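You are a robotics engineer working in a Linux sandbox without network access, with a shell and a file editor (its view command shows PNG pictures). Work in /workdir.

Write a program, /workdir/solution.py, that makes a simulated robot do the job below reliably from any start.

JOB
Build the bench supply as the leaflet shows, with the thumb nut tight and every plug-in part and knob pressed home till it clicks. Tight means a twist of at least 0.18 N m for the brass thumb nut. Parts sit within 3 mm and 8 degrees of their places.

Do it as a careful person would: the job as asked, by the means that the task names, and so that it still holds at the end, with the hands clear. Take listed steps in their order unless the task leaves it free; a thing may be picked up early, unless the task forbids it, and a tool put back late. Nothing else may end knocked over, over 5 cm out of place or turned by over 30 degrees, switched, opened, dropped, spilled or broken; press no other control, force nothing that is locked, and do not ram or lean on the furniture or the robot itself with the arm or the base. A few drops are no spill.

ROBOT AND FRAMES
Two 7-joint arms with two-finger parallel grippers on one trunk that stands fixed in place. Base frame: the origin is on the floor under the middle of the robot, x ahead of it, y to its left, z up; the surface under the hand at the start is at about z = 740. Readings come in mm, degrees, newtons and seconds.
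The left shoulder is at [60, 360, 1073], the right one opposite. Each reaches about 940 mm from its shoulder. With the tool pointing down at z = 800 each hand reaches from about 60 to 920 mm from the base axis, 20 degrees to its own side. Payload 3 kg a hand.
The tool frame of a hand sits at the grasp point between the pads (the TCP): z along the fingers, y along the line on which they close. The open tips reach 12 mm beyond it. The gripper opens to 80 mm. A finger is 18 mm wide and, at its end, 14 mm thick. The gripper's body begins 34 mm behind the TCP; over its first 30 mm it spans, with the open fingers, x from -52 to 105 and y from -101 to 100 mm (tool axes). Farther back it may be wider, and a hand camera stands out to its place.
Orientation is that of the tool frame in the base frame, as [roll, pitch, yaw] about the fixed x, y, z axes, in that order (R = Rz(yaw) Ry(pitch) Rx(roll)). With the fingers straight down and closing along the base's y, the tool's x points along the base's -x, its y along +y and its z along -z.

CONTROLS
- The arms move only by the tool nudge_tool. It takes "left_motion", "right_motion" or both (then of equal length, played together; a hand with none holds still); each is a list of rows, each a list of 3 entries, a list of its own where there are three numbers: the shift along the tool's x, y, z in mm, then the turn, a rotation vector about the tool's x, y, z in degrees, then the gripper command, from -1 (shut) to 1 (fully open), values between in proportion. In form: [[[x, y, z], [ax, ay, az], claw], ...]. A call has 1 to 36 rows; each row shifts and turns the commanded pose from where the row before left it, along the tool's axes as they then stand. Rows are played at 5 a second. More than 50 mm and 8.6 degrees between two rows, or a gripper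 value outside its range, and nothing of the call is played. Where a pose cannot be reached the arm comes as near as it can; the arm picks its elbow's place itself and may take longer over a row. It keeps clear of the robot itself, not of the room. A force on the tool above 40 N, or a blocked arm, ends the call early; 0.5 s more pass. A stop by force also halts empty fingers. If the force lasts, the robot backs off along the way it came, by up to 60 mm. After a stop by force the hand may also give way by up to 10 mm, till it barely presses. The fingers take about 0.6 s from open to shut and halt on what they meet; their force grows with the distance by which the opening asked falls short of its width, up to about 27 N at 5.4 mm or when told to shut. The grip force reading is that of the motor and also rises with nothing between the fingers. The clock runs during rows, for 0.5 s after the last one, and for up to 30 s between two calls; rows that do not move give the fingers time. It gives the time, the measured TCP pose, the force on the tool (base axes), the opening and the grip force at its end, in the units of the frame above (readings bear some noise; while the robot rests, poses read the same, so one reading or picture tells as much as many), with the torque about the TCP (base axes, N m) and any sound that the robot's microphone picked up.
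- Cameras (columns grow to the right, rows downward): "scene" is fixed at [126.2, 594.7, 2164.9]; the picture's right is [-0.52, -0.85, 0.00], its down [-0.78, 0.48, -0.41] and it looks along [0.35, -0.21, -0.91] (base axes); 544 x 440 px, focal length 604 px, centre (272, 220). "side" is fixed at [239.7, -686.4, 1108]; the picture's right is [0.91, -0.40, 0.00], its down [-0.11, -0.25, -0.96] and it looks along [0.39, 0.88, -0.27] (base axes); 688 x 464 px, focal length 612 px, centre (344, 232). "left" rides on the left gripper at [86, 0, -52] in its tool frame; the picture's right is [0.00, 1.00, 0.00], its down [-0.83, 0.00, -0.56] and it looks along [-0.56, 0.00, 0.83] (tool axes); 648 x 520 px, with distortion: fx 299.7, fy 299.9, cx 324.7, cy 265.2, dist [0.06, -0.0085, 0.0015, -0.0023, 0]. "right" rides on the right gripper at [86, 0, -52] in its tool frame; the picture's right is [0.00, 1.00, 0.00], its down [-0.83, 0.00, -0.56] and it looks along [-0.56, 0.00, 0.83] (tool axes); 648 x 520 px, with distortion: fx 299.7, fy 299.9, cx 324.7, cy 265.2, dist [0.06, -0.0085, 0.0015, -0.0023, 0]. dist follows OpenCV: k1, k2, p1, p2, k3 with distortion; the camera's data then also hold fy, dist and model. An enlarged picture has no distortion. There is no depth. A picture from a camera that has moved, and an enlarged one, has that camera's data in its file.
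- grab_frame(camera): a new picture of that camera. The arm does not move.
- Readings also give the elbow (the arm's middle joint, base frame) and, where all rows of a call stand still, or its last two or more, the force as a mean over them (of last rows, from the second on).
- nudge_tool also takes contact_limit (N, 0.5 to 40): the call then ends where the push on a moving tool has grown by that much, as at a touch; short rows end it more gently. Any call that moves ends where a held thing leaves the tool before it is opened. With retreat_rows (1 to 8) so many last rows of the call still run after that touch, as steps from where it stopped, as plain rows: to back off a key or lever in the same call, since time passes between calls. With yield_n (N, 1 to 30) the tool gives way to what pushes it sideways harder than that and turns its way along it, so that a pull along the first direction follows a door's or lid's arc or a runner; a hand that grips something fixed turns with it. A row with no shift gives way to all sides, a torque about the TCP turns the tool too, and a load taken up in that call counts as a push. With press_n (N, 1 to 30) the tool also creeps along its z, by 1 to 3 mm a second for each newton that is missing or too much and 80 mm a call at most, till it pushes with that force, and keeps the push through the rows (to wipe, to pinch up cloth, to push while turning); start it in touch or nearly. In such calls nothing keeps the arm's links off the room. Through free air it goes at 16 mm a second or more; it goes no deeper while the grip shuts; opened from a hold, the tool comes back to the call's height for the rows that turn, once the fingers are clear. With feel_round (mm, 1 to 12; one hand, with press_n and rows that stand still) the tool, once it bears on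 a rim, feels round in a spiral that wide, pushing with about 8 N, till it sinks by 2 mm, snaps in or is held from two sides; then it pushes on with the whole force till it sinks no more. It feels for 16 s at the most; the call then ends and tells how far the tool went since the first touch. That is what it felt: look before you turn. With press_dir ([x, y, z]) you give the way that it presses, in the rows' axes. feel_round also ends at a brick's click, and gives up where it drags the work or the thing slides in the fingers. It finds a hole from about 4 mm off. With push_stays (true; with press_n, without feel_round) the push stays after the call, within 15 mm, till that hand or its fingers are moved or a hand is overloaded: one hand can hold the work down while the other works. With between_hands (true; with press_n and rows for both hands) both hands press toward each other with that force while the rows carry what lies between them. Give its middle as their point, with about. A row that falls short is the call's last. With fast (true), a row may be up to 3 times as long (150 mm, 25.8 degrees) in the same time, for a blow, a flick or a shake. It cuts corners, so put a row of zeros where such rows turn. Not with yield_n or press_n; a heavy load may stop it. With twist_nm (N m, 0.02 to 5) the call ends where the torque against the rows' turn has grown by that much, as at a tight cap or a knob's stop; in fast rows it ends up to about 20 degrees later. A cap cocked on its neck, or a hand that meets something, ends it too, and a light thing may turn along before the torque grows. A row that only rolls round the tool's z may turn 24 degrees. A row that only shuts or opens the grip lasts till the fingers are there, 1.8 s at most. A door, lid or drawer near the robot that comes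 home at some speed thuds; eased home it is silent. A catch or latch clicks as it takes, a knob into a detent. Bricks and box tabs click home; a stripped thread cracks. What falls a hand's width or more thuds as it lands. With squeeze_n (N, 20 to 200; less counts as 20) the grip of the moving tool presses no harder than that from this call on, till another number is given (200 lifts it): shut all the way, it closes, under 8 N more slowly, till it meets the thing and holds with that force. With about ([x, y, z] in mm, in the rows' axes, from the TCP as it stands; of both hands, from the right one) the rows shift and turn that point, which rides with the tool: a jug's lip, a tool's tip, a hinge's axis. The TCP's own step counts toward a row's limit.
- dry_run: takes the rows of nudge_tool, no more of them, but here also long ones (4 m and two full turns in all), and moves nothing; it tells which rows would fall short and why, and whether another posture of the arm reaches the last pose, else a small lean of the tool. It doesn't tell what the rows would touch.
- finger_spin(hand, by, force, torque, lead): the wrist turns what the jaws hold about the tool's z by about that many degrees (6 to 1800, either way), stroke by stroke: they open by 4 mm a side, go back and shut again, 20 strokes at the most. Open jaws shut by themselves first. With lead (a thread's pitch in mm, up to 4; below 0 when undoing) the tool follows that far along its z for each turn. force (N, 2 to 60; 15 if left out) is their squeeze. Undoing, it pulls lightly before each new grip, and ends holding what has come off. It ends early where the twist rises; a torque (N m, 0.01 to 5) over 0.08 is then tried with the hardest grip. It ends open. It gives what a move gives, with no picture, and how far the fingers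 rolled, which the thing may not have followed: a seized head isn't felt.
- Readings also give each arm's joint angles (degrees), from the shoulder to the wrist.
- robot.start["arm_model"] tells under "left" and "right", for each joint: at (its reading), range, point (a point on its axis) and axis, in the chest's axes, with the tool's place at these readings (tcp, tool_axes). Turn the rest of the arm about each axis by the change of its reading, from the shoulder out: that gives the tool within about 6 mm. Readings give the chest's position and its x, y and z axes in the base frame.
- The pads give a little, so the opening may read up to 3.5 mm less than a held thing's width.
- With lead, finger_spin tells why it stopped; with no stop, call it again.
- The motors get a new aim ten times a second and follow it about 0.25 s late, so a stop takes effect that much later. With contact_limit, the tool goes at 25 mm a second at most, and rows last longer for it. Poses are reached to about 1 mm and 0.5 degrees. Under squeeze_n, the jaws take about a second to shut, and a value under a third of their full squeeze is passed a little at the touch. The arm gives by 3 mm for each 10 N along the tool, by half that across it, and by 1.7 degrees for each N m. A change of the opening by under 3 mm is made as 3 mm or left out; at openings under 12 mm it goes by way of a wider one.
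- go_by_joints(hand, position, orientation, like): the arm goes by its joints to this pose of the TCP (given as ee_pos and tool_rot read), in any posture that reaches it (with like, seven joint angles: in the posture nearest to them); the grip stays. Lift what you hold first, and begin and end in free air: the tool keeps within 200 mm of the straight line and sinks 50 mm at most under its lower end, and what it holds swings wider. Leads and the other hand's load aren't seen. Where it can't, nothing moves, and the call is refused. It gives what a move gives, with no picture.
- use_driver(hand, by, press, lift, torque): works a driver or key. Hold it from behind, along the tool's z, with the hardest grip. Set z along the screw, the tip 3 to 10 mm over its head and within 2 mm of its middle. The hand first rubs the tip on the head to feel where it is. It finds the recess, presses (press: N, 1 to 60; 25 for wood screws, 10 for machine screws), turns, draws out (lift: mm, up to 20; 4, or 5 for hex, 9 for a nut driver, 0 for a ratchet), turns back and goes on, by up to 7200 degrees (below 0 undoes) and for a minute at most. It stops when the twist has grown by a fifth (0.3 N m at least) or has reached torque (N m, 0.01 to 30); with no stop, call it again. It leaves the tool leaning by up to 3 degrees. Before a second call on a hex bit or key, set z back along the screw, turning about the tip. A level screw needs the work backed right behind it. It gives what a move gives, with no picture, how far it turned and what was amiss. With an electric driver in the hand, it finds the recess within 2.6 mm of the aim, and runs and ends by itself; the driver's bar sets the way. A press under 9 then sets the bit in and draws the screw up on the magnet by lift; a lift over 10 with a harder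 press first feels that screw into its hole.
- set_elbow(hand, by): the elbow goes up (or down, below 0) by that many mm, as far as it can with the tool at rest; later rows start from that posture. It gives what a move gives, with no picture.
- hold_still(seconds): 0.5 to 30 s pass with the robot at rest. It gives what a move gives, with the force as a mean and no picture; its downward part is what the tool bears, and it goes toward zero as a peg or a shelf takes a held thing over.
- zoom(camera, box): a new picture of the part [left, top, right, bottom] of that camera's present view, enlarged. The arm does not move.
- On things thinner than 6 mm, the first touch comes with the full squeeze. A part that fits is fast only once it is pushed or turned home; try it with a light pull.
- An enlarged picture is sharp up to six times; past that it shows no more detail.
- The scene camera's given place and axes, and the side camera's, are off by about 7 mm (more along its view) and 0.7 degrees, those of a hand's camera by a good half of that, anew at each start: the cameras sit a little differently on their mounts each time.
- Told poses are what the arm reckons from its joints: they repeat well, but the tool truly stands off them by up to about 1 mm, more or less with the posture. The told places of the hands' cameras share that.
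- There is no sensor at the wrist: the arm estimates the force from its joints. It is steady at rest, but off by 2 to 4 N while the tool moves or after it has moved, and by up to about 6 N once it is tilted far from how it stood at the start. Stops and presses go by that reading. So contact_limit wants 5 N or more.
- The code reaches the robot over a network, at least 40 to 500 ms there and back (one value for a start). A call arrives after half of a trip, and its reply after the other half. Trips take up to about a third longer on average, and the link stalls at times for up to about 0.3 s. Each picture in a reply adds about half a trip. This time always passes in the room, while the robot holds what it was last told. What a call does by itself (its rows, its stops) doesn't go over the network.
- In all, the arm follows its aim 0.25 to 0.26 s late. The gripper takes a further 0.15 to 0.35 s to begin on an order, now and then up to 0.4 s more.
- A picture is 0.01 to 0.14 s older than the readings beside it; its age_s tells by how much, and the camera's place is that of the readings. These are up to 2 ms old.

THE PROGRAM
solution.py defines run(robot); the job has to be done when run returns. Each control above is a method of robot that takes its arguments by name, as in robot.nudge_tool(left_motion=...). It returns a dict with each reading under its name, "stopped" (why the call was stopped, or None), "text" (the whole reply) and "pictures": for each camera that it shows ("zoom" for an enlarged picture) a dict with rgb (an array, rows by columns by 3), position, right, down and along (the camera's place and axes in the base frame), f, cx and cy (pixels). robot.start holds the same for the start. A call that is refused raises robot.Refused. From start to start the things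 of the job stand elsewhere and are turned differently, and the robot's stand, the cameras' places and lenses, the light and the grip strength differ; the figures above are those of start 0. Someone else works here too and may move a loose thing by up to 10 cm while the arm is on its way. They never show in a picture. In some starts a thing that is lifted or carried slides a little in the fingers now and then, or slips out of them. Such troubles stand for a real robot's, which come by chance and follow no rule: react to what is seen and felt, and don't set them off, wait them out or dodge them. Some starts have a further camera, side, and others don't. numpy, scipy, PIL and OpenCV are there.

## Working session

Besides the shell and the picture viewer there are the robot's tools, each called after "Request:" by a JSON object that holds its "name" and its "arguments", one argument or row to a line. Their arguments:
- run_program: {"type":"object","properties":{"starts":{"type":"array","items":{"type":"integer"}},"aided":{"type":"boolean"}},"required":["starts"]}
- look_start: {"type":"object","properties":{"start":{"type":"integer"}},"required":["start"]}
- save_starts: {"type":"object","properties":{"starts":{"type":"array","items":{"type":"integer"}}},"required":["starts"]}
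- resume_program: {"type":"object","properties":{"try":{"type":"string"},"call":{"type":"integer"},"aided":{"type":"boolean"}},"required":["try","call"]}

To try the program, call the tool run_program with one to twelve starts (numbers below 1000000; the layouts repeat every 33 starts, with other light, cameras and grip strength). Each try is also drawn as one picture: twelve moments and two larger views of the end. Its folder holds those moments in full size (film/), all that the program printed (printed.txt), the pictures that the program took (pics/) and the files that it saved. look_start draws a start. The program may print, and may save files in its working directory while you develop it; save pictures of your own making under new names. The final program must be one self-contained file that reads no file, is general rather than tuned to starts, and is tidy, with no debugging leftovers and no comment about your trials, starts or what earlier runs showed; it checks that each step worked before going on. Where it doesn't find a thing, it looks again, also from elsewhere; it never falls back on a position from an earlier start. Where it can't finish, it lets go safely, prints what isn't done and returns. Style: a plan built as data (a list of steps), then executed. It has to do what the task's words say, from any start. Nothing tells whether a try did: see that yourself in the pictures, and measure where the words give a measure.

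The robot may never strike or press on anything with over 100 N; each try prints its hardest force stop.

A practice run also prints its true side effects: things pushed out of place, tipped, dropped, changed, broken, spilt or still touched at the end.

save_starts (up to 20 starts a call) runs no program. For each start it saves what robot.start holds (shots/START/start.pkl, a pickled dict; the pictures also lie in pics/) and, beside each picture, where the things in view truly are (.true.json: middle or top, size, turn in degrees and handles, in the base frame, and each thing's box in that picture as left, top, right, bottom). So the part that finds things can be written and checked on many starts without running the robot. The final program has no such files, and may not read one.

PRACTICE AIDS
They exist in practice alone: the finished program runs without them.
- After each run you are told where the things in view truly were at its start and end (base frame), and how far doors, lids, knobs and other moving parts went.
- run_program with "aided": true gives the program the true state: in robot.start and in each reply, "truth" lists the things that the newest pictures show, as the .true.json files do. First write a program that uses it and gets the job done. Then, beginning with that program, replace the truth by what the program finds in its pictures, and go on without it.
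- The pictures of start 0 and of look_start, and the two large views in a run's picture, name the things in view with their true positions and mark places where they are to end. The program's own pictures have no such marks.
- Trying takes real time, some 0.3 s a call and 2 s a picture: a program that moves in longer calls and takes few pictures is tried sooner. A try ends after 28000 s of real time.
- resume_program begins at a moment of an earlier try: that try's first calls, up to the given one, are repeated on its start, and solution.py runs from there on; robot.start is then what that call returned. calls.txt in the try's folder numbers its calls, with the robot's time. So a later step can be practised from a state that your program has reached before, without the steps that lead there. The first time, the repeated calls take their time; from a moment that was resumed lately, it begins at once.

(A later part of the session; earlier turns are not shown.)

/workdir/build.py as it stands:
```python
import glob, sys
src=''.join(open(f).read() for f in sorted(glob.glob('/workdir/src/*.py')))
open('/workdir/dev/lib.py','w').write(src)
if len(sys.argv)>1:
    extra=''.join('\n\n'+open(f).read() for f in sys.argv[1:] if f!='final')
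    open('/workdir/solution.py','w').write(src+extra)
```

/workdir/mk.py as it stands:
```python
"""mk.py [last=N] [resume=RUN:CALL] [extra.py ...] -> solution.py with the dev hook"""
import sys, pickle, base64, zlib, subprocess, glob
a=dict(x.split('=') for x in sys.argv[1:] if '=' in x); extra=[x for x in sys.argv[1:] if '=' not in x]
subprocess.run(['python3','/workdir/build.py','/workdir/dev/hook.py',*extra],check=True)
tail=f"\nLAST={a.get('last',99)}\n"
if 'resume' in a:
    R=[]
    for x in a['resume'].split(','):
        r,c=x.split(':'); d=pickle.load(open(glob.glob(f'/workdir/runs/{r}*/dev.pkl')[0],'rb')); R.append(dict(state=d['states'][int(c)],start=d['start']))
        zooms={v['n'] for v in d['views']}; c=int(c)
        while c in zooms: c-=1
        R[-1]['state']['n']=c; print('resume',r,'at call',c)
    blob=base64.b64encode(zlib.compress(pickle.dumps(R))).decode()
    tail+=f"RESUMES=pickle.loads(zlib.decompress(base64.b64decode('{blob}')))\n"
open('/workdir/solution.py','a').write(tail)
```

```bash
cd /workdir && cat dev/hook.py && cat dev/tr.sh dev/lg.sh && python3 mk.py && (cd /tmp && python3 -c "import runpy; runpy.run_path('/workdir/solution.py')") && echo ok; df -h /workdir | tail -1; ls runs | tail -20
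```

```text
# ======== dev hook
import pickle, time, io, base64, zlib, sys, traceback
np.set_printoptions(precision=1, suppress=True, linewidth=200)
class DEV: n=0; job=None; views=[]; t0=time.time(); last=None; verbose=False; pics=0; events=[]; truth={}
NAME={'ring transformer':'ring transformer','clamp disc':'clamp disc','brass thumb nut':'thumb nut','finned regulator':'regulator','fan cassette':'fan','blue capacitor':'capacitor','square rectifier':'rectifier','orange relay':'relay','red blade fuse':'red fuse','blue blade fuse':'blue fuse','yellow blade fuse':'yellow fuse'}
LOG=open('log.txt','w')
_print=print
def log(*a): _print(f'[{DEV.n}]',*a,file=LOG,flush=True)
def say(*a): _print(f'[{DEV.n}]',*a); log(*a)
class Proxy:
    def __init__(s,robot,start): s.robot=robot; s.start=start; s.Refused=robot.Refused
    def __getattr__(s,name):
        f=getattr(s.robot,name)
        def g(**k):
            try: r=f(**k)
            except s.Refused as e: DEV.n+=1; log('!! REFUSED',name,str(e)[:300]); raise
            DEV.n+=1
            if r.get('truth'): DEV.truth=r['truth']
            if name!='zoom':
                h=k.get('hand') or ('left' if 'left_motion' in k else 'right')
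                o={a:(np.round(b,2).tolist() if a=='press_dir' else b) for a,b in k.items() if 'motion' not in a and name!='go_by_joints'}
                extra=[l for l in r['text'].split('\n') if l.strip() and not l.startswith(('stopped','left_','right_','chest','t:','left joints','right joints','stops so far'))]
                log(f"   {name} {h} n{len(k.get(h+'_motion',[]))} {o or ''} t{r['t']:.0f} p{np.array(r[h+'_ee_pos'])} r{np.array(r[h+'_tool_rot'])} F{np.array(r[h+'_wrist_force'])}{' M'+str(r[h+'_moment']) if name=='finger_spin' or 'twist_nm' in k else ''} q{np.int32(r[h+'_joint angles']) if name=='go_by_joints' else ''} o{r[h+'_opening']} g{r[h+'_grasp_force']}",r['stopped'] or '',' | '.join(extra))
            else: DEV.pics+=1
            return r
        return g
def overlay(v,items,g=0.7):
    im=(255*(v.rgb/255.)**g).astype(np.uint8); im[v.free==0]=(im[v.free==0]*0.6).astype(np.uint8)
    for shape,pose,col in items:
        sh,_=shape.edges_from((inverse(pose)@v.pose)[:3,3]); P=carry(pose,shape.edge[sh]); P=P[carry(inverse(v.pose),P)[:,2]>10]
        for u in v.project(P):
            if abs(u).max()<5000: cv2.circle(im,tuple(np.int32((u+.5)*16-8)),14,col,-1,cv2.LINE_AA,4)
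    return im
def snap(name,views,items):
    for i,v in enumerate(views): cv2.imwrite(f'o{DEV.n:04d}_{name.replace(" ","")}{i}.jpg',overlay(v,items)[:,:,::-1],[1,85])
def err(kind,pose,axes=None):
    c=[t for t in DEV.truth if NAME.get(t['name'])==kind.name]
    if not c: return ''
    t=min(c,key=lambda t:np.linalg.norm(pose[:3,3]-t['centre'])); e=pose[:3,3]-t['centre']
    if axes is not None: e=e@axes[:3,:3]
    return f"err{e} tilt {angle(pose[:3,2],Z):.1f}/{t['tilt']}"
_look=Arm.look
def look(self,*a,**k):
    v=_look(self,*a,**k); v.n=DEV.n; DEV.last=v
    DEV.views.append(dict(n=DEV.n,side=self.side,tool=v.tool,opening=v.opening,lens=v.lens,mount=self.camera.mount,tint=self.camera.tint,truth=DEV.truth,other=self.other.pose,other_opening=self.other.opening)); return v
Arm.look=look
def event(what,**k): DEV.events.append(dict(what=what,n=DEV.n,**k))
_held=search_held
def search_held(kind,views,guess,tool,spread):
    t=time.time(); s=_held(kind,views,guess,tool,spread)
    d=step_of(inverse(frame(tool[:3,:3],guess[:3,3]))@s.pose@inverse(guess)@frame(tool[:3,:3],guess[:3,3]))
    log(f'held {kind.name} {s.quality:.2f}/{s.support:.2f} moved {d}',err(kind,s.pose,tool),f'{time.time()-t:.1f}s')
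    event('held',kind=kind.name,views=[v.n for v in views],guess=guess,tool=tool,spread=spread,pose=s.pose,state=state())
    snap('held_'+kind.name,views,[(kind.shape,s.pose,(255,0,255))]); return s
_examine=Lookout.examine
_search=search_part
def search_part(kind,views,spot,ground,guess=None):
    s=_search(kind,views,spot,ground,guess)
    if guess is not None:
        log(f'part {kind.name} {s.quality:.2f}/{s.support:.2f} at {s.pose[:3,3]} moved {np.array(gap(guess,s.pose))}',err(kind,s.pose)); snap('part_'+kind.name,views[-1:],[(kind.shape,s.pose,(255,0,255))])
        event('part',kind=kind.name,views=[v.n for v in views],guess=guess,pose=s.pose,state=state())
    return s
def examine(self,part,views):
    r=_examine(self,part,views); log('  settled',part.pose[:3,3],err(part.kind,part.pose)); return r
Lookout.examine=examine
_find=find_parts
def find_parts(kinds,views,corners,ground,mirages,spots=()):
    t=time.time(); T=_find(kinds,views,corners,ground,mirages,spots)
    log(f'find {len(T)}/{len(kinds)} {time.time()-t:.0f}s:','; '.join(f'{s.kind.name[:9]} {s.worth:.2f} {s.pose[:3,3].round()} t{angle(s.pose[:3,2],Z):.0f}' for s in T))
    event('find',kinds=[k.name for k in kinds],views=[v.n for v in views],corners=corners,state=state())
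    snap('find',views,[(s.kind.shape,s.pose,(255,0,255)) for s in T]); return T
def wrap(obj,name,show):
    f=obj[name] if isinstance(obj,dict) else getattr(obj,name)
    def g(*a,**k):
        t=time.time(); r=f(*a,**k); log(name,show(r,*a,**k),f'{time.time()-t:.1f}s'); return r
    if isinstance(obj,dict): obj[name]=g
    else: setattr(obj,name,g)
def pz(p): return 'None' if p is None else f'{p[:3,3]} yaw {heading(p):.1f}'
for nm in ('calibrate','find_board','find_mat','find_leaflet'): wrap(globals(),nm,lambda r,*a:f'{pz(r[0])} {r[1]:.2f}')
wrap(globals(),'sight_fingers',lambda r,v:f'{r:.2f} {v[0].camera.mount[:3,3]}')
_cb=Lookout.check_board
def check_board(self,view):
    before=self.bench.board; st=state(); r=refine(BOARD,[self.past_load(view)],before,(2,2,1.5,.3,.3,.6),(2.5,1.5,.9,.6,.4))
    log('board',pz(r[0]),f'{r[1]:.2f}'); event('board',views=[view.n],pose=r[0],state=st)
    if r[1]<0.75: snap('board',[view],[(BOARD,r[0],(255,0,255))])
    return _cb(self,view)
Lookout.check_board=check_board
_ih=Lookout.is_home
def is_home(self,part,seat):
    r=_ih(self,part,seat); s=refine(part.kind.shape,[self.bench.mask(DEV.last,part,seat[:3,3])],seat,(1,1,2,2,2,2),(2.5,1.5,1,.7))[1]
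    log('home',part.kind.name,r,f'{s:.2f}',step_of(inverse(seat)@part.pose),err(part.kind,seat)); event('home',kind=part.kind.name,views=[DEV.n],seat=seat,state=state())
    snap('home_'+part.kind.name,[DEV.last],[(part.kind.shape,seat,(255,0,255))]); return r
Lookout.is_home=is_home
def ch(c): return 'NONE' if not c else f'{c.arm.side} {c.grasp.entry} w{c.grasp.width:.0f} lean{angle(c.tool[:3,2],-Z):.0f} c{c.cost:.1f} at {c.tool[:3,3]} g{c.grasp.pose[:3,3]}'
_pick=Planner.pick
def ppick(self,pose,ground,*a,**k):
    t=time.time(); c=_pick(self,pose,ground,*a,**k)
    if not a: log('plan pick',ch(c),f'{time.time()-t:.1f}s')
    return c
Planner.pick=ppick
wrap(Lookout,'height_in',lambda r,*a:r)
wrap(Planner,'put_down',lambda r,*a:ch(r))
wrap(Planner,'snatch',lambda r,*a:ch(r))
wrap(Planner,'drag',lambda r,*a:r and f'{r.arm.side} by {r.by} lean {angle(r.tool[:3,2],-Z):.0f} at {r.tool[:3,3]}')
def state():
    j=DEV.job; b=j.bench
    return dict(board=b.board,mat=b.mat,leaflet=b.leaflet,parts=[{k:v for k,v in vars(p).items() if k!='kind'} for p in b.parts],
      arms=[dict(mount=a.camera.mount,tint=a.camera.tint,claw=a.claw,hold=a.hold,up=a.up,unsure=a.unsure,load=b.parts.index(a.load) if a.load else None) for a in (j.left,j.right)],n=DEV.n,step=DEV.step,readings={k:v for k,v in j.left.readings.items() if k.startswith(('left_','right_'))})
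STATES={}; DEV.step=0
def dump(): pickle.dump(dict(states=STATES,views=DEV.views,events=DEV.events,start=DEV.start),open('dev.pkl','wb'))
def stage(name):
    f=getattr(Job,name)
    def g(self,*a,**k):
        STATES[DEV.n]=state(); log('==',name,PLAN[DEV.step].kind.name if DEV.step<len(PLAN) else '',f'real {time.time()-DEV.t0:.0f}s'); return f(self,*a,**k)
    setattr(Job,name,g)
for nm in ('pick','hand_over','put_down','fit','recover','make_room','drag','let_go','finish'): stage(nm)
_co=Job.carry_out
def carry_out(self,step):
    DEV.step=[s is step for s in PLAN].index(True)
    if DEV.step<FIRST: return
    if DEV.step>=LAST: raise SystemExit
    try: return _co(self,step)
    finally: dump()
Job.carry_out=carry_out
_init=Job.__init__
def init(self,*a): _init(self,*a); DEV.job=self
Job.__init__=init
_run=run
FIRST,LAST,RESUME,RESUMES=0,99,None,[]
def print(*a): (say if str(a[0]).startswith('Stopped') else log)('!!',*a)
FINAL=True
def final_look():
    j=DEV.job; b=j.bench; out=[]
    for yaw in (0,70):
        j.left.travel(j.left.vantage(b.board[:3,3],270,30,[yaw])); v=j.left.look(b.board[:3,3],165); out.append(v)
        cv2.imwrite(f'final{yaw}.jpg',(255*(v.rgb/255.)**.7).astype(np.uint8)[::-1,::-1,::-1])
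    event('final',views=[v.n for v in out],state=state()); j.left.park()
def restore(self):
    j=DEV.job; b=j.bench; s=RESUME['state']; b.board,b.mat,b.leaflet=s['board'],s['mat'],s['leaflet']
    for p,d in zip(b.parts,s['parts']): vars(p).update(d)
    for a,d in zip((j.left,j.right),s['arms']):
        a.camera.mount,a.camera.tint,a.claw,a.hold=d['mount'],d['tint'],d['claw'],d['hold']; a.load=None if d['load'] is None else b.parts[d['load']]
        a.readings.update(s['readings']); a.unsure=d.get('unsure',False); a.up=d.get('up',-Z)
    j.left.play(j.left.still(1))
def run(robot):
    global FIRST,RESUME
    start=robot.start; DEV.now=start
    if start.get('t',1)>0:
        near=lambda r:sum(np.linalg.norm(np.subtract(r['state']['readings'][k],start[k])) for k in ('left_ee_pos','right_ee_pos')) if 'left_ee_pos' in start else 0
        RESUME=min(RESUMES,key=near)
    if RESUME:
        start=RESUME['start']; DEV.n=RESUME['state']['n']; FIRST=RESUME['state']['step']; Lookout.set_up=restore
        for p in start['pictures'].values(): p['rgb']=np.zeros(p['shape'],np.uint8)
    DEV.start={**start,'pictures':{k:{**{a:b for a,b in p.items() if a!='rgb'},'shape':p['rgb'].shape} for k,p in start['pictures'].items()}}
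    P=Proxy(robot,start)
    try:
        _run(P)
        if FINAL: final_look()
    except SystemExit: pass
    except Exception: say(traceback.format_exc()[-330:])
    finally: dump(); say(f'real {time.time()-DEV.t0:.0f}s, {DEV.pics} pictures')
#!/bin/bash
# tr.sh RUNPREFIX : troubles, with repeats folded
for d in /workdir/runs/$1*; do echo "## $(basename $d)"; grep -E '!!' $d/log.txt | sed -e 's/; the commanded pose.*//' -e 's/ !! / /' -e 's/was stopped: stopped in row [0-9]* ([a-z]* hand)//' | cut -c1-${W:-130} | awk '{n=$1; $1=""; if(!($0 in c)){o[++k]=$0; f[$0]=n} c[$0]++; l[$0]=n} END{for(i=1;i<=k;i++){s=o[i]; print f[s] (c[s]>1? ".." l[s] " x" c[s]:"") s}}'; done
#!/bin/bash
# lg.sh RUN FROM TO : log without plain moves
awk -v a=${2:-0} -v b=${3:-99999} '{n=substr($1,2)+0} n>=a && n<=b' /workdir/runs/$1/log.txt | grep -vE "^\[[0-9]+\] +(nudge_tool|go_by_joints) (left|right) n[0-9]+  t.* g[-0-9.]+ *$" | sed -e 's/; the commanded pose now lies on the row.s line, as far along as the tool got//' -e 's/the force on the tool changed by as much as was asked/CONTACT/g' -e 's/stops so far.*//' -e 's/ q o/ o/' -e 's/nudge_tool //' -e 's/  */ /g' | cut -c1-${W:-400}
ok
/dev/vda        252G  5.5G   76G   7% /
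021_start14
021_start15
021_start16
021_start17
021_start2
021_start5
021_start9
022_start9
023_start12
023_start13
023_start16
023_start18
023_start19
023_start2
023_start20
023_start21
023_start4
023_start5
023_start6
023_start8
```

Request:
{"name": "run_program", "arguments": {
  "starts": [5,13,16,20,8,6,4,22,9,14,17,7],
  "aided": true
}}

```text
start 5: the program ran to its end; ended at 1969 s after 1073 calls; force stops 0; side effects: none; picture: runs/024_start5/film.png
truly, at the start (base frame, mm): supply chassis middle [608.0, 299.0, 786.0], turned -179.0 degrees; ring transformer middle [763.0, 638.0, 766.0], turned -14.0 degrees; clamp disc middle [610.0, 672.0, 746.0], turned 76.0 degrees; brass thumb nut middle [670.0, 459.0, 759.0], turned 36.0 degrees; finned regulator middle [778.0, -146.0, 763.0], turned 8.0 degrees; finned regulator middle [729.0, 71.0, 763.0], turned 52.0 degrees; fan cassette middle [580.0, -103.0, 761.0], turned 98.0 degrees; square rectifier middle [494.0, 522.0, 760.0], turned 97.0 degrees; blue capacitor middle [787.0, 558.0, 763.0], turned 95.0 degrees; blue capacitor middle [606.0, 432.0, 763.0], turned -178.0 degrees; blue capacitor middle [443.0, 347.0, 751.0], turned 92.0 degrees; blue capacitor middle [463.0, 575.0, 751.0], turned 111.0 degrees; orange relay middle [774.0, -5.0, 762.0], turned 50.0 degrees; orange relay middle [760.0, -86.0, 762.0], turned 1.0 degrees; red blade fuse middle [841.0, 471.0, 745.0], turned -62.0 degrees; blue blade fuse middle [757.0, 710.0, 745.0], turned 61.0 degrees
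truly, at the end (base frame, mm): supply chassis middle [608.0, 299.0, 786.0], turned -179.0 degrees; ring transformer middle [712.0, 240.0, 782.0], turned 69.0 degrees; clamp disc middle [711.0, 240.0, 802.0], turned 131.0 degrees; brass thumb nut middle [712.0, 240.0, 815.0], turned -36.0 degrees; finned regulator middle [564.0, 238.0, 788.0], turned 1.0 degrees; finned regulator middle [629.0, 239.0, 788.0], turned -179.0 degrees; fan cassette middle [497.0, 237.0, 800.0], turned -179.0 degrees; square rectifier middle [726.0, 306.0, 776.0], turned 1.0 degrees; blue capacitor middle [560.0, 300.0, 786.0], turned -7.0 degrees; blue capacitor middle [640.0, 301.0, 786.0], turned 175.0 degrees; blue capacitor middle [680.0, 302.0, 787.0], turned -9.0 degrees; blue capacitor middle [600.0, 301.0, 786.0], turned -93.0 degrees; orange relay middle [483.0, 304.0, 786.0], turned -179.0 degrees; orange relay middle [520.0, 304.0, 786.0], turned -179.0 degrees; red blade fuse middle [729.0, 365.0, 787.0], turned 1.0 degrees; blue blade fuse middle [695.0, 364.0, 787.0], turned -179.0 degrees
[1073] real 3341s, 212 pictures

start 13: the program ran to its end; ended at 2044 s after 1067 calls; force stops 0; side effects: none; picture: runs/024_start13/film.png
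truly, at the start (base frame, mm): supply chassis middle [616.0, 194.0, 786.0], turned -90.0 degrees; ring transformer middle [826.0, 443.0, 754.0], turned -146.0 degrees; clamp disc middle [385.0, 191.0, 746.0], turned -179.0 degrees; brass thumb nut middle [644.0, 591.0, 759.0], turned 159.0 degrees; finned regulator middle [821.0, -90.0, 751.0], turned -23.0 degrees; finned regulator middle [438.0, -85.0, 751.0], turned 110.0 degrees; fan cassette middle [519.0, -161.0, 761.0], turned 95.0 degrees; square rectifier middle [587.0, 605.0, 755.0], turned 172.0 degrees; blue capacitor middle [468.0, 453.0, 751.0], turned -157.0 degrees; blue capacitor middle [747.0, 98.0, 763.0], turned -142.0 degrees; blue capacitor middle [738.0, 462.0, 763.0], turned 76.0 degrees; blue capacitor middle [750.0, 185.0, 763.0], turned -143.0 degrees; orange relay middle [783.0, -248.0, 750.0], turned -110.0 degrees; orange relay middle [697.0, -91.0, 762.0], turned -168.0 degrees; red blade fuse middle [556.0, 431.0, 757.0], turned -60.0 degrees; blue blade fuse middle [453.0, 402.0, 745.0], turned 123.0 degrees
truly, at the end (base frame, mm): supply chassis middle [616.0, 194.0, 786.0], turned -90.0 degrees; ring transformer middle [675.0, 297.0, 782.0], turned -115.0 degrees; clamp disc middle [676.0, 298.0, 802.0], turned -155.0 degrees; brass thumb nut middle [676.0, 297.0, 815.0], turned 91.0 degrees; finned regulator middle [676.0, 149.0, 788.0], turned -90.0 degrees; finned regulator middle [676.0, 214.0, 788.0], turned 90.0 degrees; fan cassette middle [676.0, 82.0, 800.0], turned 90.0 degrees; square rectifier middle [610.0, 312.0, 776.0], turned 90.0 degrees; blue capacitor middle [614.0, 186.0, 786.0], turned 161.0 degrees; blue capacitor middle [614.0, 266.0, 787.0], turned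 147.0 degrees; blue capacitor middle [614.0, 146.0, 786.0], turned 108.0 degrees; blue capacitor middle [614.0, 226.0, 786.0], turned 149.0 degrees; orange relay middle [610.0, 107.0, 786.0], turned 90.0 degrees; orange relay middle [610.0, 69.0, 785.0], turned -90.0 degrees; red blade fuse middle [552.0, 316.0, 786.0], turned -90.0 degrees; blue blade fuse middle [552.0, 282.0, 787.0], turned 90.0 degrees
[1067] real 3329s, 213 pictures

start 16: the program ran to its end; ended at 3984 s after 1599 calls; force stops 8, the hardest at 86 N; side effects: none; picture: runs/024_start16/film.png
truly, at the start (base frame, mm): supply chassis middle [616.0, 244.0, 786.0], turned -90.0 degrees; ring transformer middle [605.0, 622.0, 766.0], turned 25.0 degrees; clamp disc middle [856.0, 648.0, 746.0], turned -7.0 degrees; brass thumb nut middle [503.0, 579.0, 759.0], turned -19.0 degrees; finned regulator middle [526.0, 66.0, 763.0], turned 73.0 degrees; finned regulator middle [608.0, -147.0, 763.0], turned 116.0 degrees; fan cassette middle [452.0, 33.0, 749.0], turned 64.0 degrees; square rectifier middle [454.0, 501.0, 748.0], turned 110.0 degrees; blue capacitor middle [700.0, 465.0, 763.0], turned -10.0 degrees; blue capacitor middle [663.0, 680.0, 751.0], turned -19.0 degrees; blue capacitor middle [611.0, 695.0, 751.0], turned -46.0 degrees; blue capacitor middle [442.0, 303.0, 751.0], turned -94.0 degrees; orange relay middle [818.0, -43.0, 750.0], turned 12.0 degrees; orange relay middle [491.0, -120.0, 762.0], turned -179.0 degrees; red blade fuse middle [516.0, 666.0, 745.0], turned -26.0 degrees; blue blade fuse middle [755.0, 224.0, 757.0], turned 57.0 degrees
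truly, at the end (base frame, mm): supply chassis middle [618.0, 244.0, 786.0], turned -90.0 degrees; ring transformer middle [677.0, 347.0, 782.0], turned 75.0 degrees; clamp disc middle [676.0, 347.0, 802.0], turned 16.0 degrees; brass thumb nut middle [677.0, 347.0, 815.0], turned -29.0 degrees; finned regulator middle [677.0, 264.0, 788.0], turned -90.0 degrees; finned regulator middle [678.0, 199.0, 788.0], turned 90.0 degrees; fan cassette middle [678.0, 132.0, 800.0], turned 90.0 degrees; square rectifier middle [611.0, 362.0, 776.0], turned -90.0 degrees; blue capacitor middle [615.0, 276.0, 786.0], turned -138.0 degrees; blue capacitor middle [616.0, 196.0, 786.0], turned 124.0 degrees; blue capacitor middle [616.0, 236.0, 786.0], turned 124.0 degrees; blue capacitor middle [615.0, 316.0, 787.0], turned 138.0 degrees; orange relay middle [612.0, 157.0, 785.0], turned -90.0 degrees; orange relay middle [612.0, 119.0, 786.0], turned -90.0 degrees; red blade fuse middle [552.0, 365.0, 787.0], turned 90.0 degrees; blue blade fuse middle [552.0, 331.0, 787.0], turned -90.0 degrees
[1587] !! Stopped, as too many tries. Not done: red knob, white knob
[1599] real 7578s, 293 pictures

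start 20: the program ran to its end; ended at 2152 s after 1105 calls; force stops 0; side effects: none; picture: runs/024_start20/film.png
truly, at the start (base frame, mm): supply chassis middle [616.0, 194.0, 786.0], turned -90.0 degrees; ring transformer middle [822.0, 550.0, 754.0], turned 161.0 degrees; clamp disc middle [720.0, 416.0, 758.0], turned -113.0 degrees; brass thumb nut middle [682.0, 548.0, 759.0], turned 121.0 degrees; finned regulator middle [736.0, -63.0, 763.0], turned -119.0 degrees; finned regulator middle [495.0, -163.0, 763.0], turned 180.0 degrees; fan cassette middle [624.0, -168.0, 761.0], turned 166.0 degrees; square rectifier middle [817.0, 431.0, 748.0], turned 59.0 degrees; blue capacitor middle [743.0, 634.0, 751.0], turned 164.0 degrees; blue capacitor middle [468.0, 368.0, 751.0], turned 69.0 degrees; blue capacitor middle [662.0, 652.0, 751.0], turned -108.0 degrees; blue capacitor middle [469.0, 172.0, 751.0], turned -157.0 degrees; orange relay middle [716.0, -256.0, 750.0], turned 27.0 degrees; orange relay middle [832.0, -112.0, 750.0], turned -130.0 degrees; red blade fuse middle [460.0, 512.0, 745.0], turned 69.0 degrees; blue blade fuse middle [591.0, 423.0, 757.0], turned 79.0 degrees
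truly, at the end (base frame, mm): supply chassis middle [615.0, 195.0, 786.0], turned -90.0 degrees; ring transformer middle [675.0, 298.0, 782.0], turned -27.0 degrees; clamp disc middle [674.0, 298.0, 802.0], turned 7.0 degrees; brass thumb nut middle [674.0, 298.0, 815.0], turned 111.0 degrees; finned regulator middle [675.0, 215.0, 788.0], turned 90.0 degrees; finned regulator middle [675.0, 150.0, 788.0], turned 90.0 degrees; fan cassette middle [676.0, 83.0, 800.0], turned 90.0 degrees; square rectifier middle [608.0, 313.0, 776.0], turned 90.0 degrees; blue capacitor middle [613.0, 147.0, 786.0], turned -23.0 degrees; blue capacitor middle [613.0, 227.0, 786.0], turned 133.0 degrees; blue capacitor middle [613.0, 187.0, 787.0], turned 34.0 degrees; blue capacitor middle [612.0, 267.0, 786.0], turned -120.0 degrees; orange relay middle [609.0, 70.0, 785.0], turned -89.0 degrees; orange relay middle [610.0, 108.0, 785.0], turned 91.0 degrees; red blade fuse middle [550.0, 316.0, 787.0], turned -90.0 degrees; blue blade fuse middle [550.0, 282.0, 787.0], turned 90.0 degrees
[1105] real 3342s, 220 pictures

start 8: the program ran to its end; ended at 1844 s after 1061 calls; force stops 0; side effects: none; picture: runs/024_start8/film.png
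truly, at the start (base frame, mm): supply chassis middle [616.0, 244.0, 786.0], turned -90.0 degrees; ring transformer middle [706.0, 688.0, 754.0], turned -38.0 degrees; clamp disc middle [846.0, 576.0, 746.0], turned -18.0 degrees; brass thumb nut middle [701.0, 444.0, 759.0], turned -173.0 degrees; finned regulator middle [682.0, -22.0, 763.0], turned 57.0 degrees; finned regulator middle [582.0, -89.0, 763.0], turned 63.0 degrees; fan cassette middle [647.0, -111.0, 761.0], turned -162.0 degrees; square rectifier middle [601.0, 452.0, 760.0], turned -123.0 degrees; blue capacitor middle [577.0, 676.0, 751.0], turned 33.0 degrees; blue capacitor middle [603.0, 586.0, 763.0], turned -6.0 degrees; blue capacitor middle [465.0, 294.0, 751.0], turned -147.0 degrees; blue capacitor middle [439.0, 423.0, 751.0], turned 67.0 degrees; orange relay middle [792.0, -176.0, 750.0], turned -73.0 degrees; orange relay middle [480.0, -44.0, 758.0], turned -180.0 degrees; red blade fuse middle [624.0, 527.0, 757.0], turned -3.0 degrees; blue blade fuse middle [740.0, 237.0, 757.0], turned -96.0 degrees
truly, at the end (base frame, mm): supply chassis middle [616.0, 244.0, 786.0], turned -90.0 degrees; ring transformer middle [675.0, 347.0, 782.0], turned 30.0 degrees; clamp disc middle [676.0, 347.0, 802.0], turned -48.0 degrees; brass thumb nut middle [676.0, 347.0, 815.0], turned -27.0 degrees; finned regulator middle [676.0, 199.0, 788.0], turned 90.0 degrees; finned regulator middle [676.0, 264.0, 788.0], turned 90.0 degrees; fan cassette middle [676.0, 132.0, 800.0], turned 90.0 degrees; square rectifier middle [610.0, 362.0, 776.0], turned -90.0 degrees; blue capacitor middle [614.0, 196.0, 786.0], turned 35.0 degrees; blue capacitor middle [614.0, 236.0, 787.0], turned -176.0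 degrees; blue capacitor middle [613.0, 316.0, 786.0], turned -14.0 degrees; blue capacitor middle [614.0, 276.0, 786.0], turned 87.0 degrees; orange relay middle [610.0, 157.0, 785.0], turned -90.0 degrees; orange relay middle [609.0, 119.0, 786.0], turned -90.0 degrees; red blade fuse middle [552.0, 366.0, 786.0], turned 90.0 degrees; blue blade fuse middle [552.0, 332.0, 787.0], turned -90.0 degrees
[1061] real 2938s, 218 pictures

start 6: the program ran to its end; ended at 2057 s after 1016 calls; force stops 0; side effects: supply relay1 on the floor; picture: runs/024_start6/film.png
truly, at the start (base frame, mm): supply chassis middle [616.0, 194.0, 786.0], turned -90.0 degrees; ring transformer middle [758.0, 575.0, 766.0], turned -63.0 degrees; clamp disc middle [696.0, 673.0, 746.0], turned -63.0 degrees; brass thumb nut middle [740.0, 245.0, 759.0], turned -103.0 degrees; finned regulator middle [509.0, 10.0, 763.0], turned 104.0 degrees; finned regulator middle [477.0, -122.0, 759.0], turned 42.0 degrees; fan cassette middle [746.0, -126.0, 761.0], turned 179.0 degrees; square rectifier middle [612.0, 399.0, 760.0], turned 118.0 degrees; blue capacitor middle [667.0, 571.0, 763.0], turned 163.0 degrees; blue capacitor middle [630.0, 582.0, 763.0], turned -4.0 degrees; blue capacitor middle [410.0, 387.0, 751.0], turned 176.0 degrees; blue capacitor middle [474.0, 169.0, 757.0], turned -139.0 degrees; orange relay middle [618.0, -1.0, 762.0], turned 71.0 degrees; orange relay middle [657.0, -188.0, 762.0], turned -69.0 degrees; red blade fuse middle [556.0, 583.0, 757.0], turned 93.0 degrees; blue blade fuse middle [812.0, 431.0, 745.0], turned -127.0 degrees
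truly, at the end (base frame, mm): supply chassis middle [616.0, 194.0, 786.0], turned -90.0 degrees; ring transformer middle [676.0, 297.0, 782.0], turned -119.0 degrees; clamp disc middle [675.0, 297.0, 802.0], turned -1.0 degrees; brass thumb nut middle [676.0, 297.0, 815.0], turned -121.0 degrees; finned regulator middle [676.0, 149.0, 788.0], turned 90.0 degrees; finned regulator middle [676.0, 214.0, 788.0], turned 90.0 degrees; fan cassette middle [676.0, 82.0, 800.0], turned 90.0 degrees; square rectifier middle [610.0, 312.0, 776.0], turned -180.0 degrees; blue capacitor middle [614.0, 146.0, 787.0], turned -5.0 degrees; blue capacitor middle [613.0, 226.0, 787.0], turned -5.0 degrees; blue capacitor middle [614.0, 266.0, 786.0], turned 112.0 degrees; blue capacitor middle [614.0, 186.0, 787.0], turned -166.0 degrees; orange relay middle [610.0, 69.0, 785.0], turned 90.0 degrees; orange relay middle [645.0, 319.0, 10.0], turned 20.0 degrees; red blade fuse middle [556.0, 583.0, 757.0], turned 93.0 degrees; blue blade fuse middle [812.0, 431.0, 745.0], turned -127.0 degrees
[1009] !! Stopped, as no relay is to be seen. Not done: relay, red fuse, blue fuse, yellow fuse, terminal, terminal, red knob, white knob
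[1016] real 3168s, 243 pictures

start 4: the program ran to its end; ended at 2253 s after 1185 calls; force stops 0; side effects: none; picture: runs/024_start4/film.png
truly, at the start (base frame, mm): supply chassis middle [616.0, 194.0, 786.0], turned -90.0 degrees; ring transformer middle [748.0, 555.0, 766.0], turned -90.0 degrees; clamp disc middle [861.0, 462.0, 746.0], turned -21.0 degrees; brass thumb nut middle [739.0, 254.0, 759.0], turned -128.0 degrees; finned regulator middle [575.0, -146.0, 763.0], turned -37.0 degrees; finned regulator middle [745.0, -253.0, 751.0], turned -178.0 degrees; fan cassette middle [748.0, -86.0, 761.0], turned 154.0 degrees; square rectifier middle [512.0, 605.0, 755.0], turned -94.0 degrees; blue capacitor middle [471.0, 361.0, 751.0], turned 119.0 degrees; blue capacitor middle [817.0, 573.0, 751.0], turned -178.0 degrees; blue capacitor middle [512.0, 446.0, 763.0], turned 75.0 degrees; blue capacitor middle [838.0, 530.0, 751.0], turned -138.0 degrees; orange relay middle [812.0, -87.0, 750.0], turned -53.0 degrees; orange relay middle [639.0, -28.0, 762.0], turned -164.0 degrees; red blade fuse middle [707.0, 607.0, 750.0], turned 74.0 degrees; blue blade fuse middle [537.0, 625.0, 745.0], turned -146.0 degrees
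truly, at the end (base frame, mm): supply chassis middle [616.0, 194.0, 786.0], turned -90.0 degrees; ring transformer middle [674.0, 297.0, 782.0], turned -153.0 degrees; clamp disc middle [675.0, 298.0, 802.0], turned 129.0 degrees; brass thumb nut middle [675.0, 297.0, 815.0], turned -144.0 degrees; finned regulator middle [675.0, 214.0, 788.0], turned -90.0 degrees; finned regulator middle [676.0, 149.0, 788.0], turned 90.0 degrees; fan cassette middle [676.0, 82.0, 800.0], turned 90.0 degrees; square rectifier middle [609.0, 312.0, 776.0], turned 90.0 degrees; blue capacitor middle [613.0, 266.0, 786.0], turned 111.0 degrees; blue capacitor middle [614.0, 146.0, 786.0], turned 144.0 degrees; blue capacitor middle [613.0, 226.0, 786.0], turned 35.0 degrees; blue capacitor middle [614.0, 186.0, 786.0], turned 85.0 degrees; orange relay middle [609.0, 69.0, 786.0], turned -90.0 degrees; orange relay middle [609.0, 107.0, 786.0], turned -88.0 degrees; red blade fuse middle [551.0, 316.0, 787.0], turned 90.0 degrees; blue blade fuse middle [551.0, 282.0, 787.0], turned 90.0 degrees
[1185] real 3378s, 238 pictures

start 22: the program ran to its end; ended at 1947 s after 1094 calls; force stops 0; side effects: none; picture: runs/024_start22/film.png
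truly, at the start (base frame, mm): supply chassis middle [616.0, 194.0, 786.0], turned -90.0 degrees; ring transformer middle [649.0, 475.0, 766.0], turned -62.0 degrees; clamp disc middle [838.0, 535.0, 746.0], turned 164.0 degrees; brass thumb nut middle [502.0, 386.0, 759.0], turned 83.0 degrees; finned regulator middle [615.0, -141.0, 763.0], turned 170.0 degrees; finned regulator middle [693.0, -72.0, 763.0], turned -120.0 degrees; fan cassette middle [740.0, -253.0, 749.0], turned -91.0 degrees; square rectifier middle [493.0, 536.0, 760.0], turned 168.0 degrees; blue capacitor middle [510.0, 621.0, 751.0], turned 86.0 degrees; blue capacitor middle [533.0, 653.0, 751.0], turned 94.0 degrees; blue capacitor middle [553.0, 509.0, 763.0], turned 11.0 degrees; blue capacitor middle [727.0, 668.0, 751.0], turned 54.0 degrees; orange relay middle [816.0, -105.0, 750.0], turned -125.0 degrees; orange relay middle [447.0, 114.0, 750.0], turned 161.0 degrees; red blade fuse middle [569.0, 420.0, 757.0], turned -130.0 degrees; blue blade fuse middle [752.0, 188.0, 757.0], turned -10.0 degrees
truly, at the end (base frame, mm): supply chassis middle [615.0, 194.0, 786.0], turned -90.0 degrees; ring transformer middle [676.0, 298.0, 782.0], turned -124.0 degrees; clamp disc middle [675.0, 297.0, 802.0], turned -93.0 degrees; brass thumb nut middle [675.0, 297.0, 815.0], turned 10.0 degrees; finned regulator middle [675.0, 214.0, 788.0], turned 90.0 degrees; finned regulator middle [675.0, 149.0, 788.0], turned 90.0 degrees; fan cassette middle [675.0, 82.0, 800.0], turned 90.0 degrees; square rectifier middle [609.0, 312.0, 776.0], turned 90.0 degrees; blue capacitor middle [613.0, 146.0, 787.0], turned -21.0 degrees; blue capacitor middle [613.0, 226.0, 786.0], turned 88.0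 degrees; blue capacitor middle [613.0, 266.0, 786.0], turned 109.0 degrees; blue capacitor middle [613.0, 186.0, 787.0], turned 108.0 degrees; orange relay middle [609.0, 108.0, 785.0], turned -90.0 degrees; orange relay middle [608.0, 69.0, 786.0], turned -90.0 degrees; red blade fuse middle [551.0, 316.0, 786.0], turned 90.0 degrees; blue blade fuse middle [551.0, 282.0, 787.0], turned 90.0 degrees
[1094] real 2969s, 222 pictures

start 9: the program ran to its end; ended at 2152 s after 1221 calls; force stops 0; side effects: none; picture: runs/024_start9/film.png
truly, at the start (base frame, mm): supply chassis middle [666.0, 194.0, 786.0], turned -90.0 degrees; ring transformer middle [841.0, 603.0, 762.0], turned -99.0 degrees; clamp disc middle [647.0, 598.0, 757.0], turned 58.0 degrees; brass thumb nut middle [764.0, 543.0, 759.0], turned 141.0 degrees; finned regulator middle [703.0, -150.0, 763.0], turned 53.0 degrees; finned regulator middle [559.0, -11.0, 763.0], turned 102.0 degrees; fan cassette middle [523.0, -163.0, 757.0], turned -180.0 degrees; square rectifier middle [626.0, 443.0, 760.0], turned -77.0 degrees; blue capacitor middle [674.0, 555.0, 763.0], turned 104.0 degrees; blue capacitor middle [773.0, 408.0, 763.0], turned 172.0 degrees; blue capacitor middle [503.0, 342.0, 751.0], turned 67.0 degrees; blue capacitor middle [533.0, 627.0, 751.0], turned 151.0 degrees; orange relay middle [584.0, -179.0, 762.0], turned -62.0 degrees; orange relay middle [870.0, -155.0, 750.0], turned -106.0 degrees; red blade fuse middle [762.0, 614.0, 749.0], turned 73.0 degrees; blue blade fuse middle [556.0, 563.0, 757.0], turned -40.0 degrees
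truly, at the end (base frame, mm): supply chassis middle [666.0, 194.0, 786.0], turned -90.0 degrees; ring transformer middle [725.0, 298.0, 782.0], turned -157.0 degrees; clamp disc middle [725.0, 298.0, 802.0], turned 87.0 degrees; brass thumb nut middle [725.0, 298.0, 815.0], turned 126.0 degrees; finned regulator middle [726.0, 215.0, 788.0], turned 90.0 degrees; finned regulator middle [726.0, 150.0, 788.0], turned 90.0 degrees; fan cassette middle [726.0, 83.0, 800.0], turned 90.0 degrees; square rectifier middle [659.0, 312.0, 776.0], turned 90.0 degrees; blue capacitor middle [664.0, 186.0, 786.0], turned -60.0 degrees; blue capacitor middle [664.0, 227.0, 786.0], turned -148.0 degrees; blue capacitor middle [663.0, 267.0, 787.0], turned -50.0 degrees; blue capacitor middle [664.0, 146.0, 787.0], turned 124.0 degrees; orange relay middle [660.0, 108.0, 786.0], turned 90.0 degrees; orange relay middle [659.0, 69.0, 786.0], turned -90.0 degrees; red blade fuse middle [601.0, 316.0, 787.0], turned 90.0 degrees; blue blade fuse middle [601.0, 282.0, 787.0], turned 90.0 degrees
[1221] real 3241s, 250 pictures

start 14: the program ran to its end; ended at 2208 s after 1187 calls; force stops 0; side effects: none; picture: runs/024_start14/film.png
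truly, at the start (base frame, mm): supply chassis middle [616.0, 244.0, 786.0], turned -90.0 degrees; ring transformer middle [753.0, 599.0, 766.0], turned 100.0 degrees; clamp disc middle [643.0, 715.0, 746.0], turned -104.0 degrees; brass thumb nut middle [495.0, 439.0, 759.0], turned -179.0 degrees; finned regulator middle [742.0, 147.0, 763.0], turned 180.0 degrees; finned regulator middle [666.0, -195.0, 751.0], turned 9.0 degrees; fan cassette middle [774.0, -131.0, 761.0], turned -70.0 degrees; square rectifier middle [720.0, 524.0, 760.0], turned 44.0 degrees; blue capacitor middle [738.0, 224.0, 763.0], turned -24.0 degrees; blue capacitor middle [414.0, 680.0, 751.0], turned -52.0 degrees; blue capacitor middle [469.0, 515.0, 751.0], turned 159.0 degrees; blue capacitor middle [582.0, 583.0, 763.0], turned -60.0 degrees; orange relay middle [492.0, -90.0, 762.0], turned 178.0 degrees; orange relay middle [580.0, 54.0, 762.0], turned -133.0 degrees; red blade fuse middle [450.0, 282.0, 745.0], turned 81.0 degrees; blue blade fuse middle [544.0, 665.0, 745.0], turned -61.0 degrees
truly, at the end (base frame, mm): supply chassis middle [616.0, 245.0, 786.0], turned -90.0 degrees; ring transformer middle [676.0, 348.0, 782.0], turned 39.0 degrees; clamp disc middle [675.0, 348.0, 802.0], turned -49.0 degrees; brass thumb nut middle [676.0, 348.0, 815.0], turned 112.0 degrees; finned regulator middle [676.0, 265.0, 788.0], turned -90.0 degrees; finned regulator middle [676.0, 200.0, 788.0], turned 90.0 degrees; fan cassette middle [676.0, 133.0, 800.0], turned -90.0 degrees; square rectifier middle [610.0, 363.0, 776.0], turned 91.0 degrees; blue capacitor middle [613.0, 197.0, 787.0], turned -171.0 degrees; blue capacitor middle [614.0, 277.0, 787.0], turned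 -5.0 degrees; blue capacitor middle [612.0, 316.0, 787.0], turned 122.0 degrees; blue capacitor middle [614.0, 237.0, 786.0], turned 34.0 degrees; orange relay middle [610.0, 158.0, 785.0], turned 90.0 degrees; orange relay middle [610.0, 119.0, 786.0], turned -90.0 degrees; red blade fuse middle [551.0, 366.0, 787.0], turned -90.0 degrees; blue blade fuse middle [551.0, 332.0, 787.0], turned -90.0 degrees
[1187] real 3324s, 238 pictures

start 17: the program ran to its end; ended at 2297 s after 1151 calls; force stops 0; side effects: none; picture: runs/024_start17/film.png
truly, at the start (base frame, mm): supply chassis middle [666.0, 244.0, 786.0], turned -90.0 degrees; ring transformer middle [806.0, 659.0, 762.0], turned -48.0 degrees; clamp disc middle [659.0, 636.0, 758.0], turned -89.0 degrees; brass thumb nut middle [617.0, 470.0, 759.0], turned 90.0 degrees; finned regulator middle [765.0, -194.0, 751.0], turned -26.0 degrees; finned regulator middle [791.0, 155.0, 763.0], turned 97.0 degrees; fan cassette middle [835.0, -195.0, 749.0], turned -25.0 degrees; square rectifier middle [876.0, 551.0, 748.0], turned -144.0 degrees; blue capacitor middle [744.0, 528.0, 763.0], turned 45.0 degrees; blue capacitor middle [738.0, 677.0, 751.0], turned 42.0 degrees; blue capacitor middle [604.0, 675.0, 751.0], turned 63.0 degrees; blue capacitor middle [688.0, 549.0, 763.0], turned 39.0 degrees; orange relay middle [653.0, -71.0, 762.0], turned 73.0 degrees; orange relay middle [715.0, 21.0, 762.0], turned 142.0 degrees; red blade fuse middle [720.0, 469.0, 757.0], turned -39.0 degrees; blue blade fuse middle [739.0, 583.0, 757.0], turned 57.0 degrees
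truly, at the end (base frame, mm): supply chassis middle [666.0, 244.0, 786.0], turned -90.0 degrees; ring transformer middle [727.0, 347.0, 782.0], turned -144.0 degrees; clamp disc middle [726.0, 347.0, 802.0], turned -150.0 degrees; brass thumb nut middle [726.0, 347.0, 815.0], turned -117.0 degrees; finned regulator middle [726.0, 264.0, 788.0], turned -90.0 degrees; finned regulator middle [726.0, 199.0, 788.0], turned 90.0 degrees; fan cassette middle [726.0, 132.0, 800.0], turned -90.0 degrees; square rectifier middle [660.0, 362.0, 776.0], turned 0.0 degrees; blue capacitor middle [664.0, 276.0, 786.0], turned -128.0 degrees; blue capacitor middle [663.0, 197.0, 787.0], turned 87.0 degrees; blue capacitor middle [664.0, 236.0, 786.0], turned 148.0 degrees; blue capacitor middle [664.0, 316.0, 786.0], turned -47.0 degrees; orange relay middle [659.0, 119.0, 786.0], turned -89.0 degrees; orange relay middle [660.0, 158.0, 785.0], turned 90.0 degrees; red blade fuse middle [602.0, 366.0, 787.0], turned -90.0 degrees; blue blade fuse middle [602.0, 332.0, 786.0], turned -90.0 degrees
[1151] real 3503s, 223 pictures

start 7: the program ran to its end; ended at 2244 s after 1116 calls; force stops 0; side effects: none; picture: runs/024_start7/film.png
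truly, at the start (base frame, mm): supply chassis middle [616.0, 244.0, 786.0], turned -90.0 degrees; ring transformer middle [787.0, 655.0, 762.0], turned -62.0 degrees; clamp disc middle [636.0, 710.0, 746.0], turned 129.0 degrees; brass thumb nut middle [736.0, 357.0, 759.0], turned -35.0 degrees; finned regulator middle [741.0, 39.0, 772.0], turned -90.0 degrees; finned regulator middle [644.0, 68.0, 763.0], turned 0.0 degrees; fan cassette middle [539.0, -61.0, 761.0], turned 98.0 degrees; square rectifier middle [707.0, 690.0, 748.0], turned -156.0 degrees; blue capacitor middle [565.0, 502.0, 763.0], turned -27.0 degrees; blue capacitor middle [469.0, 171.0, 751.0], turned -37.0 degrees; blue capacitor middle [706.0, 496.0, 763.0], turned 46.0 degrees; blue capacitor middle [789.0, 520.0, 763.0], turned 109.0 degrees; orange relay middle [444.0, 280.0, 750.0], turned -120.0 degrees; orange relay middle [647.0, -116.0, 762.0], turned 86.0 degrees; red blade fuse middle [628.0, 592.0, 757.0], turned -150.0 degrees; blue blade fuse middle [650.0, 521.0, 757.0], turned -28.0 degrees
truly, at the end (base frame, mm): supply chassis middle [615.0, 244.0, 786.0], turned -90.0 degrees; ring transformer middle [674.0, 349.0, 782.0], turned 95.0 degrees; clamp disc middle [674.0, 348.0, 802.0], turned -175.0 degrees; brass thumb nut middle [674.0, 348.0, 815.0], turned -52.0 degrees; finned regulator middle [675.0, 200.0, 788.0], turned -90.0 degrees; finned regulator middle [674.0, 265.0, 788.0], turned -90.0 degrees; fan cassette middle [675.0, 133.0, 800.0], turned -89.0 degrees; square rectifier middle [608.0, 362.0, 776.0], turned 91.0 degrees; blue capacitor middle [612.0, 277.0, 787.0], turned -119.0 degrees; blue capacitor middle [612.0, 316.0, 786.0], turned -48.0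 degrees; blue capacitor middle [613.0, 236.0, 786.0], turned -129.0 degrees; blue capacitor middle [613.0, 196.0, 786.0], turned 138.0 degrees; orange relay middle [609.0, 119.0, 785.0], turned -89.0 degrees; orange relay middle [609.0, 158.0, 785.0], turned -90.0 degrees; red blade fuse middle [549.0, 366.0, 787.0], turned 90.0 degrees; blue blade fuse middle [550.0, 332.0, 787.0], turned 90.0 degrees
[1116] real 3580s, 218 pictures
```

```bash
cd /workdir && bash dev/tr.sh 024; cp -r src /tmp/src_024
```

```text
## 024_start13
[596] capacitor: the left hand was stopped: stopped (left hand): the held thing left the tool
## 024_start14
[229] regulator: the right hand was stopped: stopped (right hand): the held thing left the tool
[251] regulator: the right hand : the held thing left the tool
[394] capacitor: the left hand : the held thing left the tool
[501] capacitor: the right hand : the held thing left the tool
[755] relay: the right hand : the held thing left the tool
## 024_start16
[1085] red knob: the right hand was stopped: stopped (right hand): the held thing left the tool
[1130]..[1464] x4 red knob: it is not in the fingers as it should be
[1225]..[1585] x9 red knob: it does not enter
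[1587] Stopped, as too many tries. Not done: red knob, white knob
## 024_start17
[228] regulator: the regulator is not where it was seen
## 024_start20
[208] regulator: the regulator is not where it was seen
[811] blue fuse: it has moved in the fingers
## 024_start22
[436] capacitor: the capacitor is not where it was seen
## 024_start4
[96] clamp disc: no clear way for the left hand
[330] rectifier: it has moved in the fingers
[651]..[671] x3 relay: it has moved in the fingers
## 024_start5
## 024_start6
[215] regulator: the left hand was stopped: stopped (left hand): the held thing left the tool
[223]..[369] x5 regulator: the regulator is not where it was seen
[432] regulator: the left hand : the held thing left the tool
[511] capacitor: the right hand : the held thing left the tool
[544] capacitor: it has moved in the fingers
[630]..[803] x2 capacitor: the left hand was stopped: stopped (left hand): the held thing left the tool
[671] capacitor: the right hand was stopped: stopped (right hand): the held thing left the tool
[811] capacitor: the capacitor is not where it was seen
[928] relay: the right hand was stopped: stopped (right hand): the held thing left the tool
[1009] Stopped, as no relay is to be seen. Not done: relay, red fuse, blue fuse, yellow fuse, terminal, terminal, red knob, white
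## 024_start7
[295] rectifier: the left hand : the held thing left the tool
## 024_start8
[651] relay: the relay is not where it was seen
## 024_start9
[115] clamp disc: the clamp disc is not where it was seen
[248] regulator: the right hand was stopped: stopped (right hand): the held thing left the tool
[323] regulator: the regulator is not where it was seen
[686] relay: the left hand was stopped: stopped (left hand): the held thing left the tool
[964] yellow fuse: the left hand : the held thing left the tool
```

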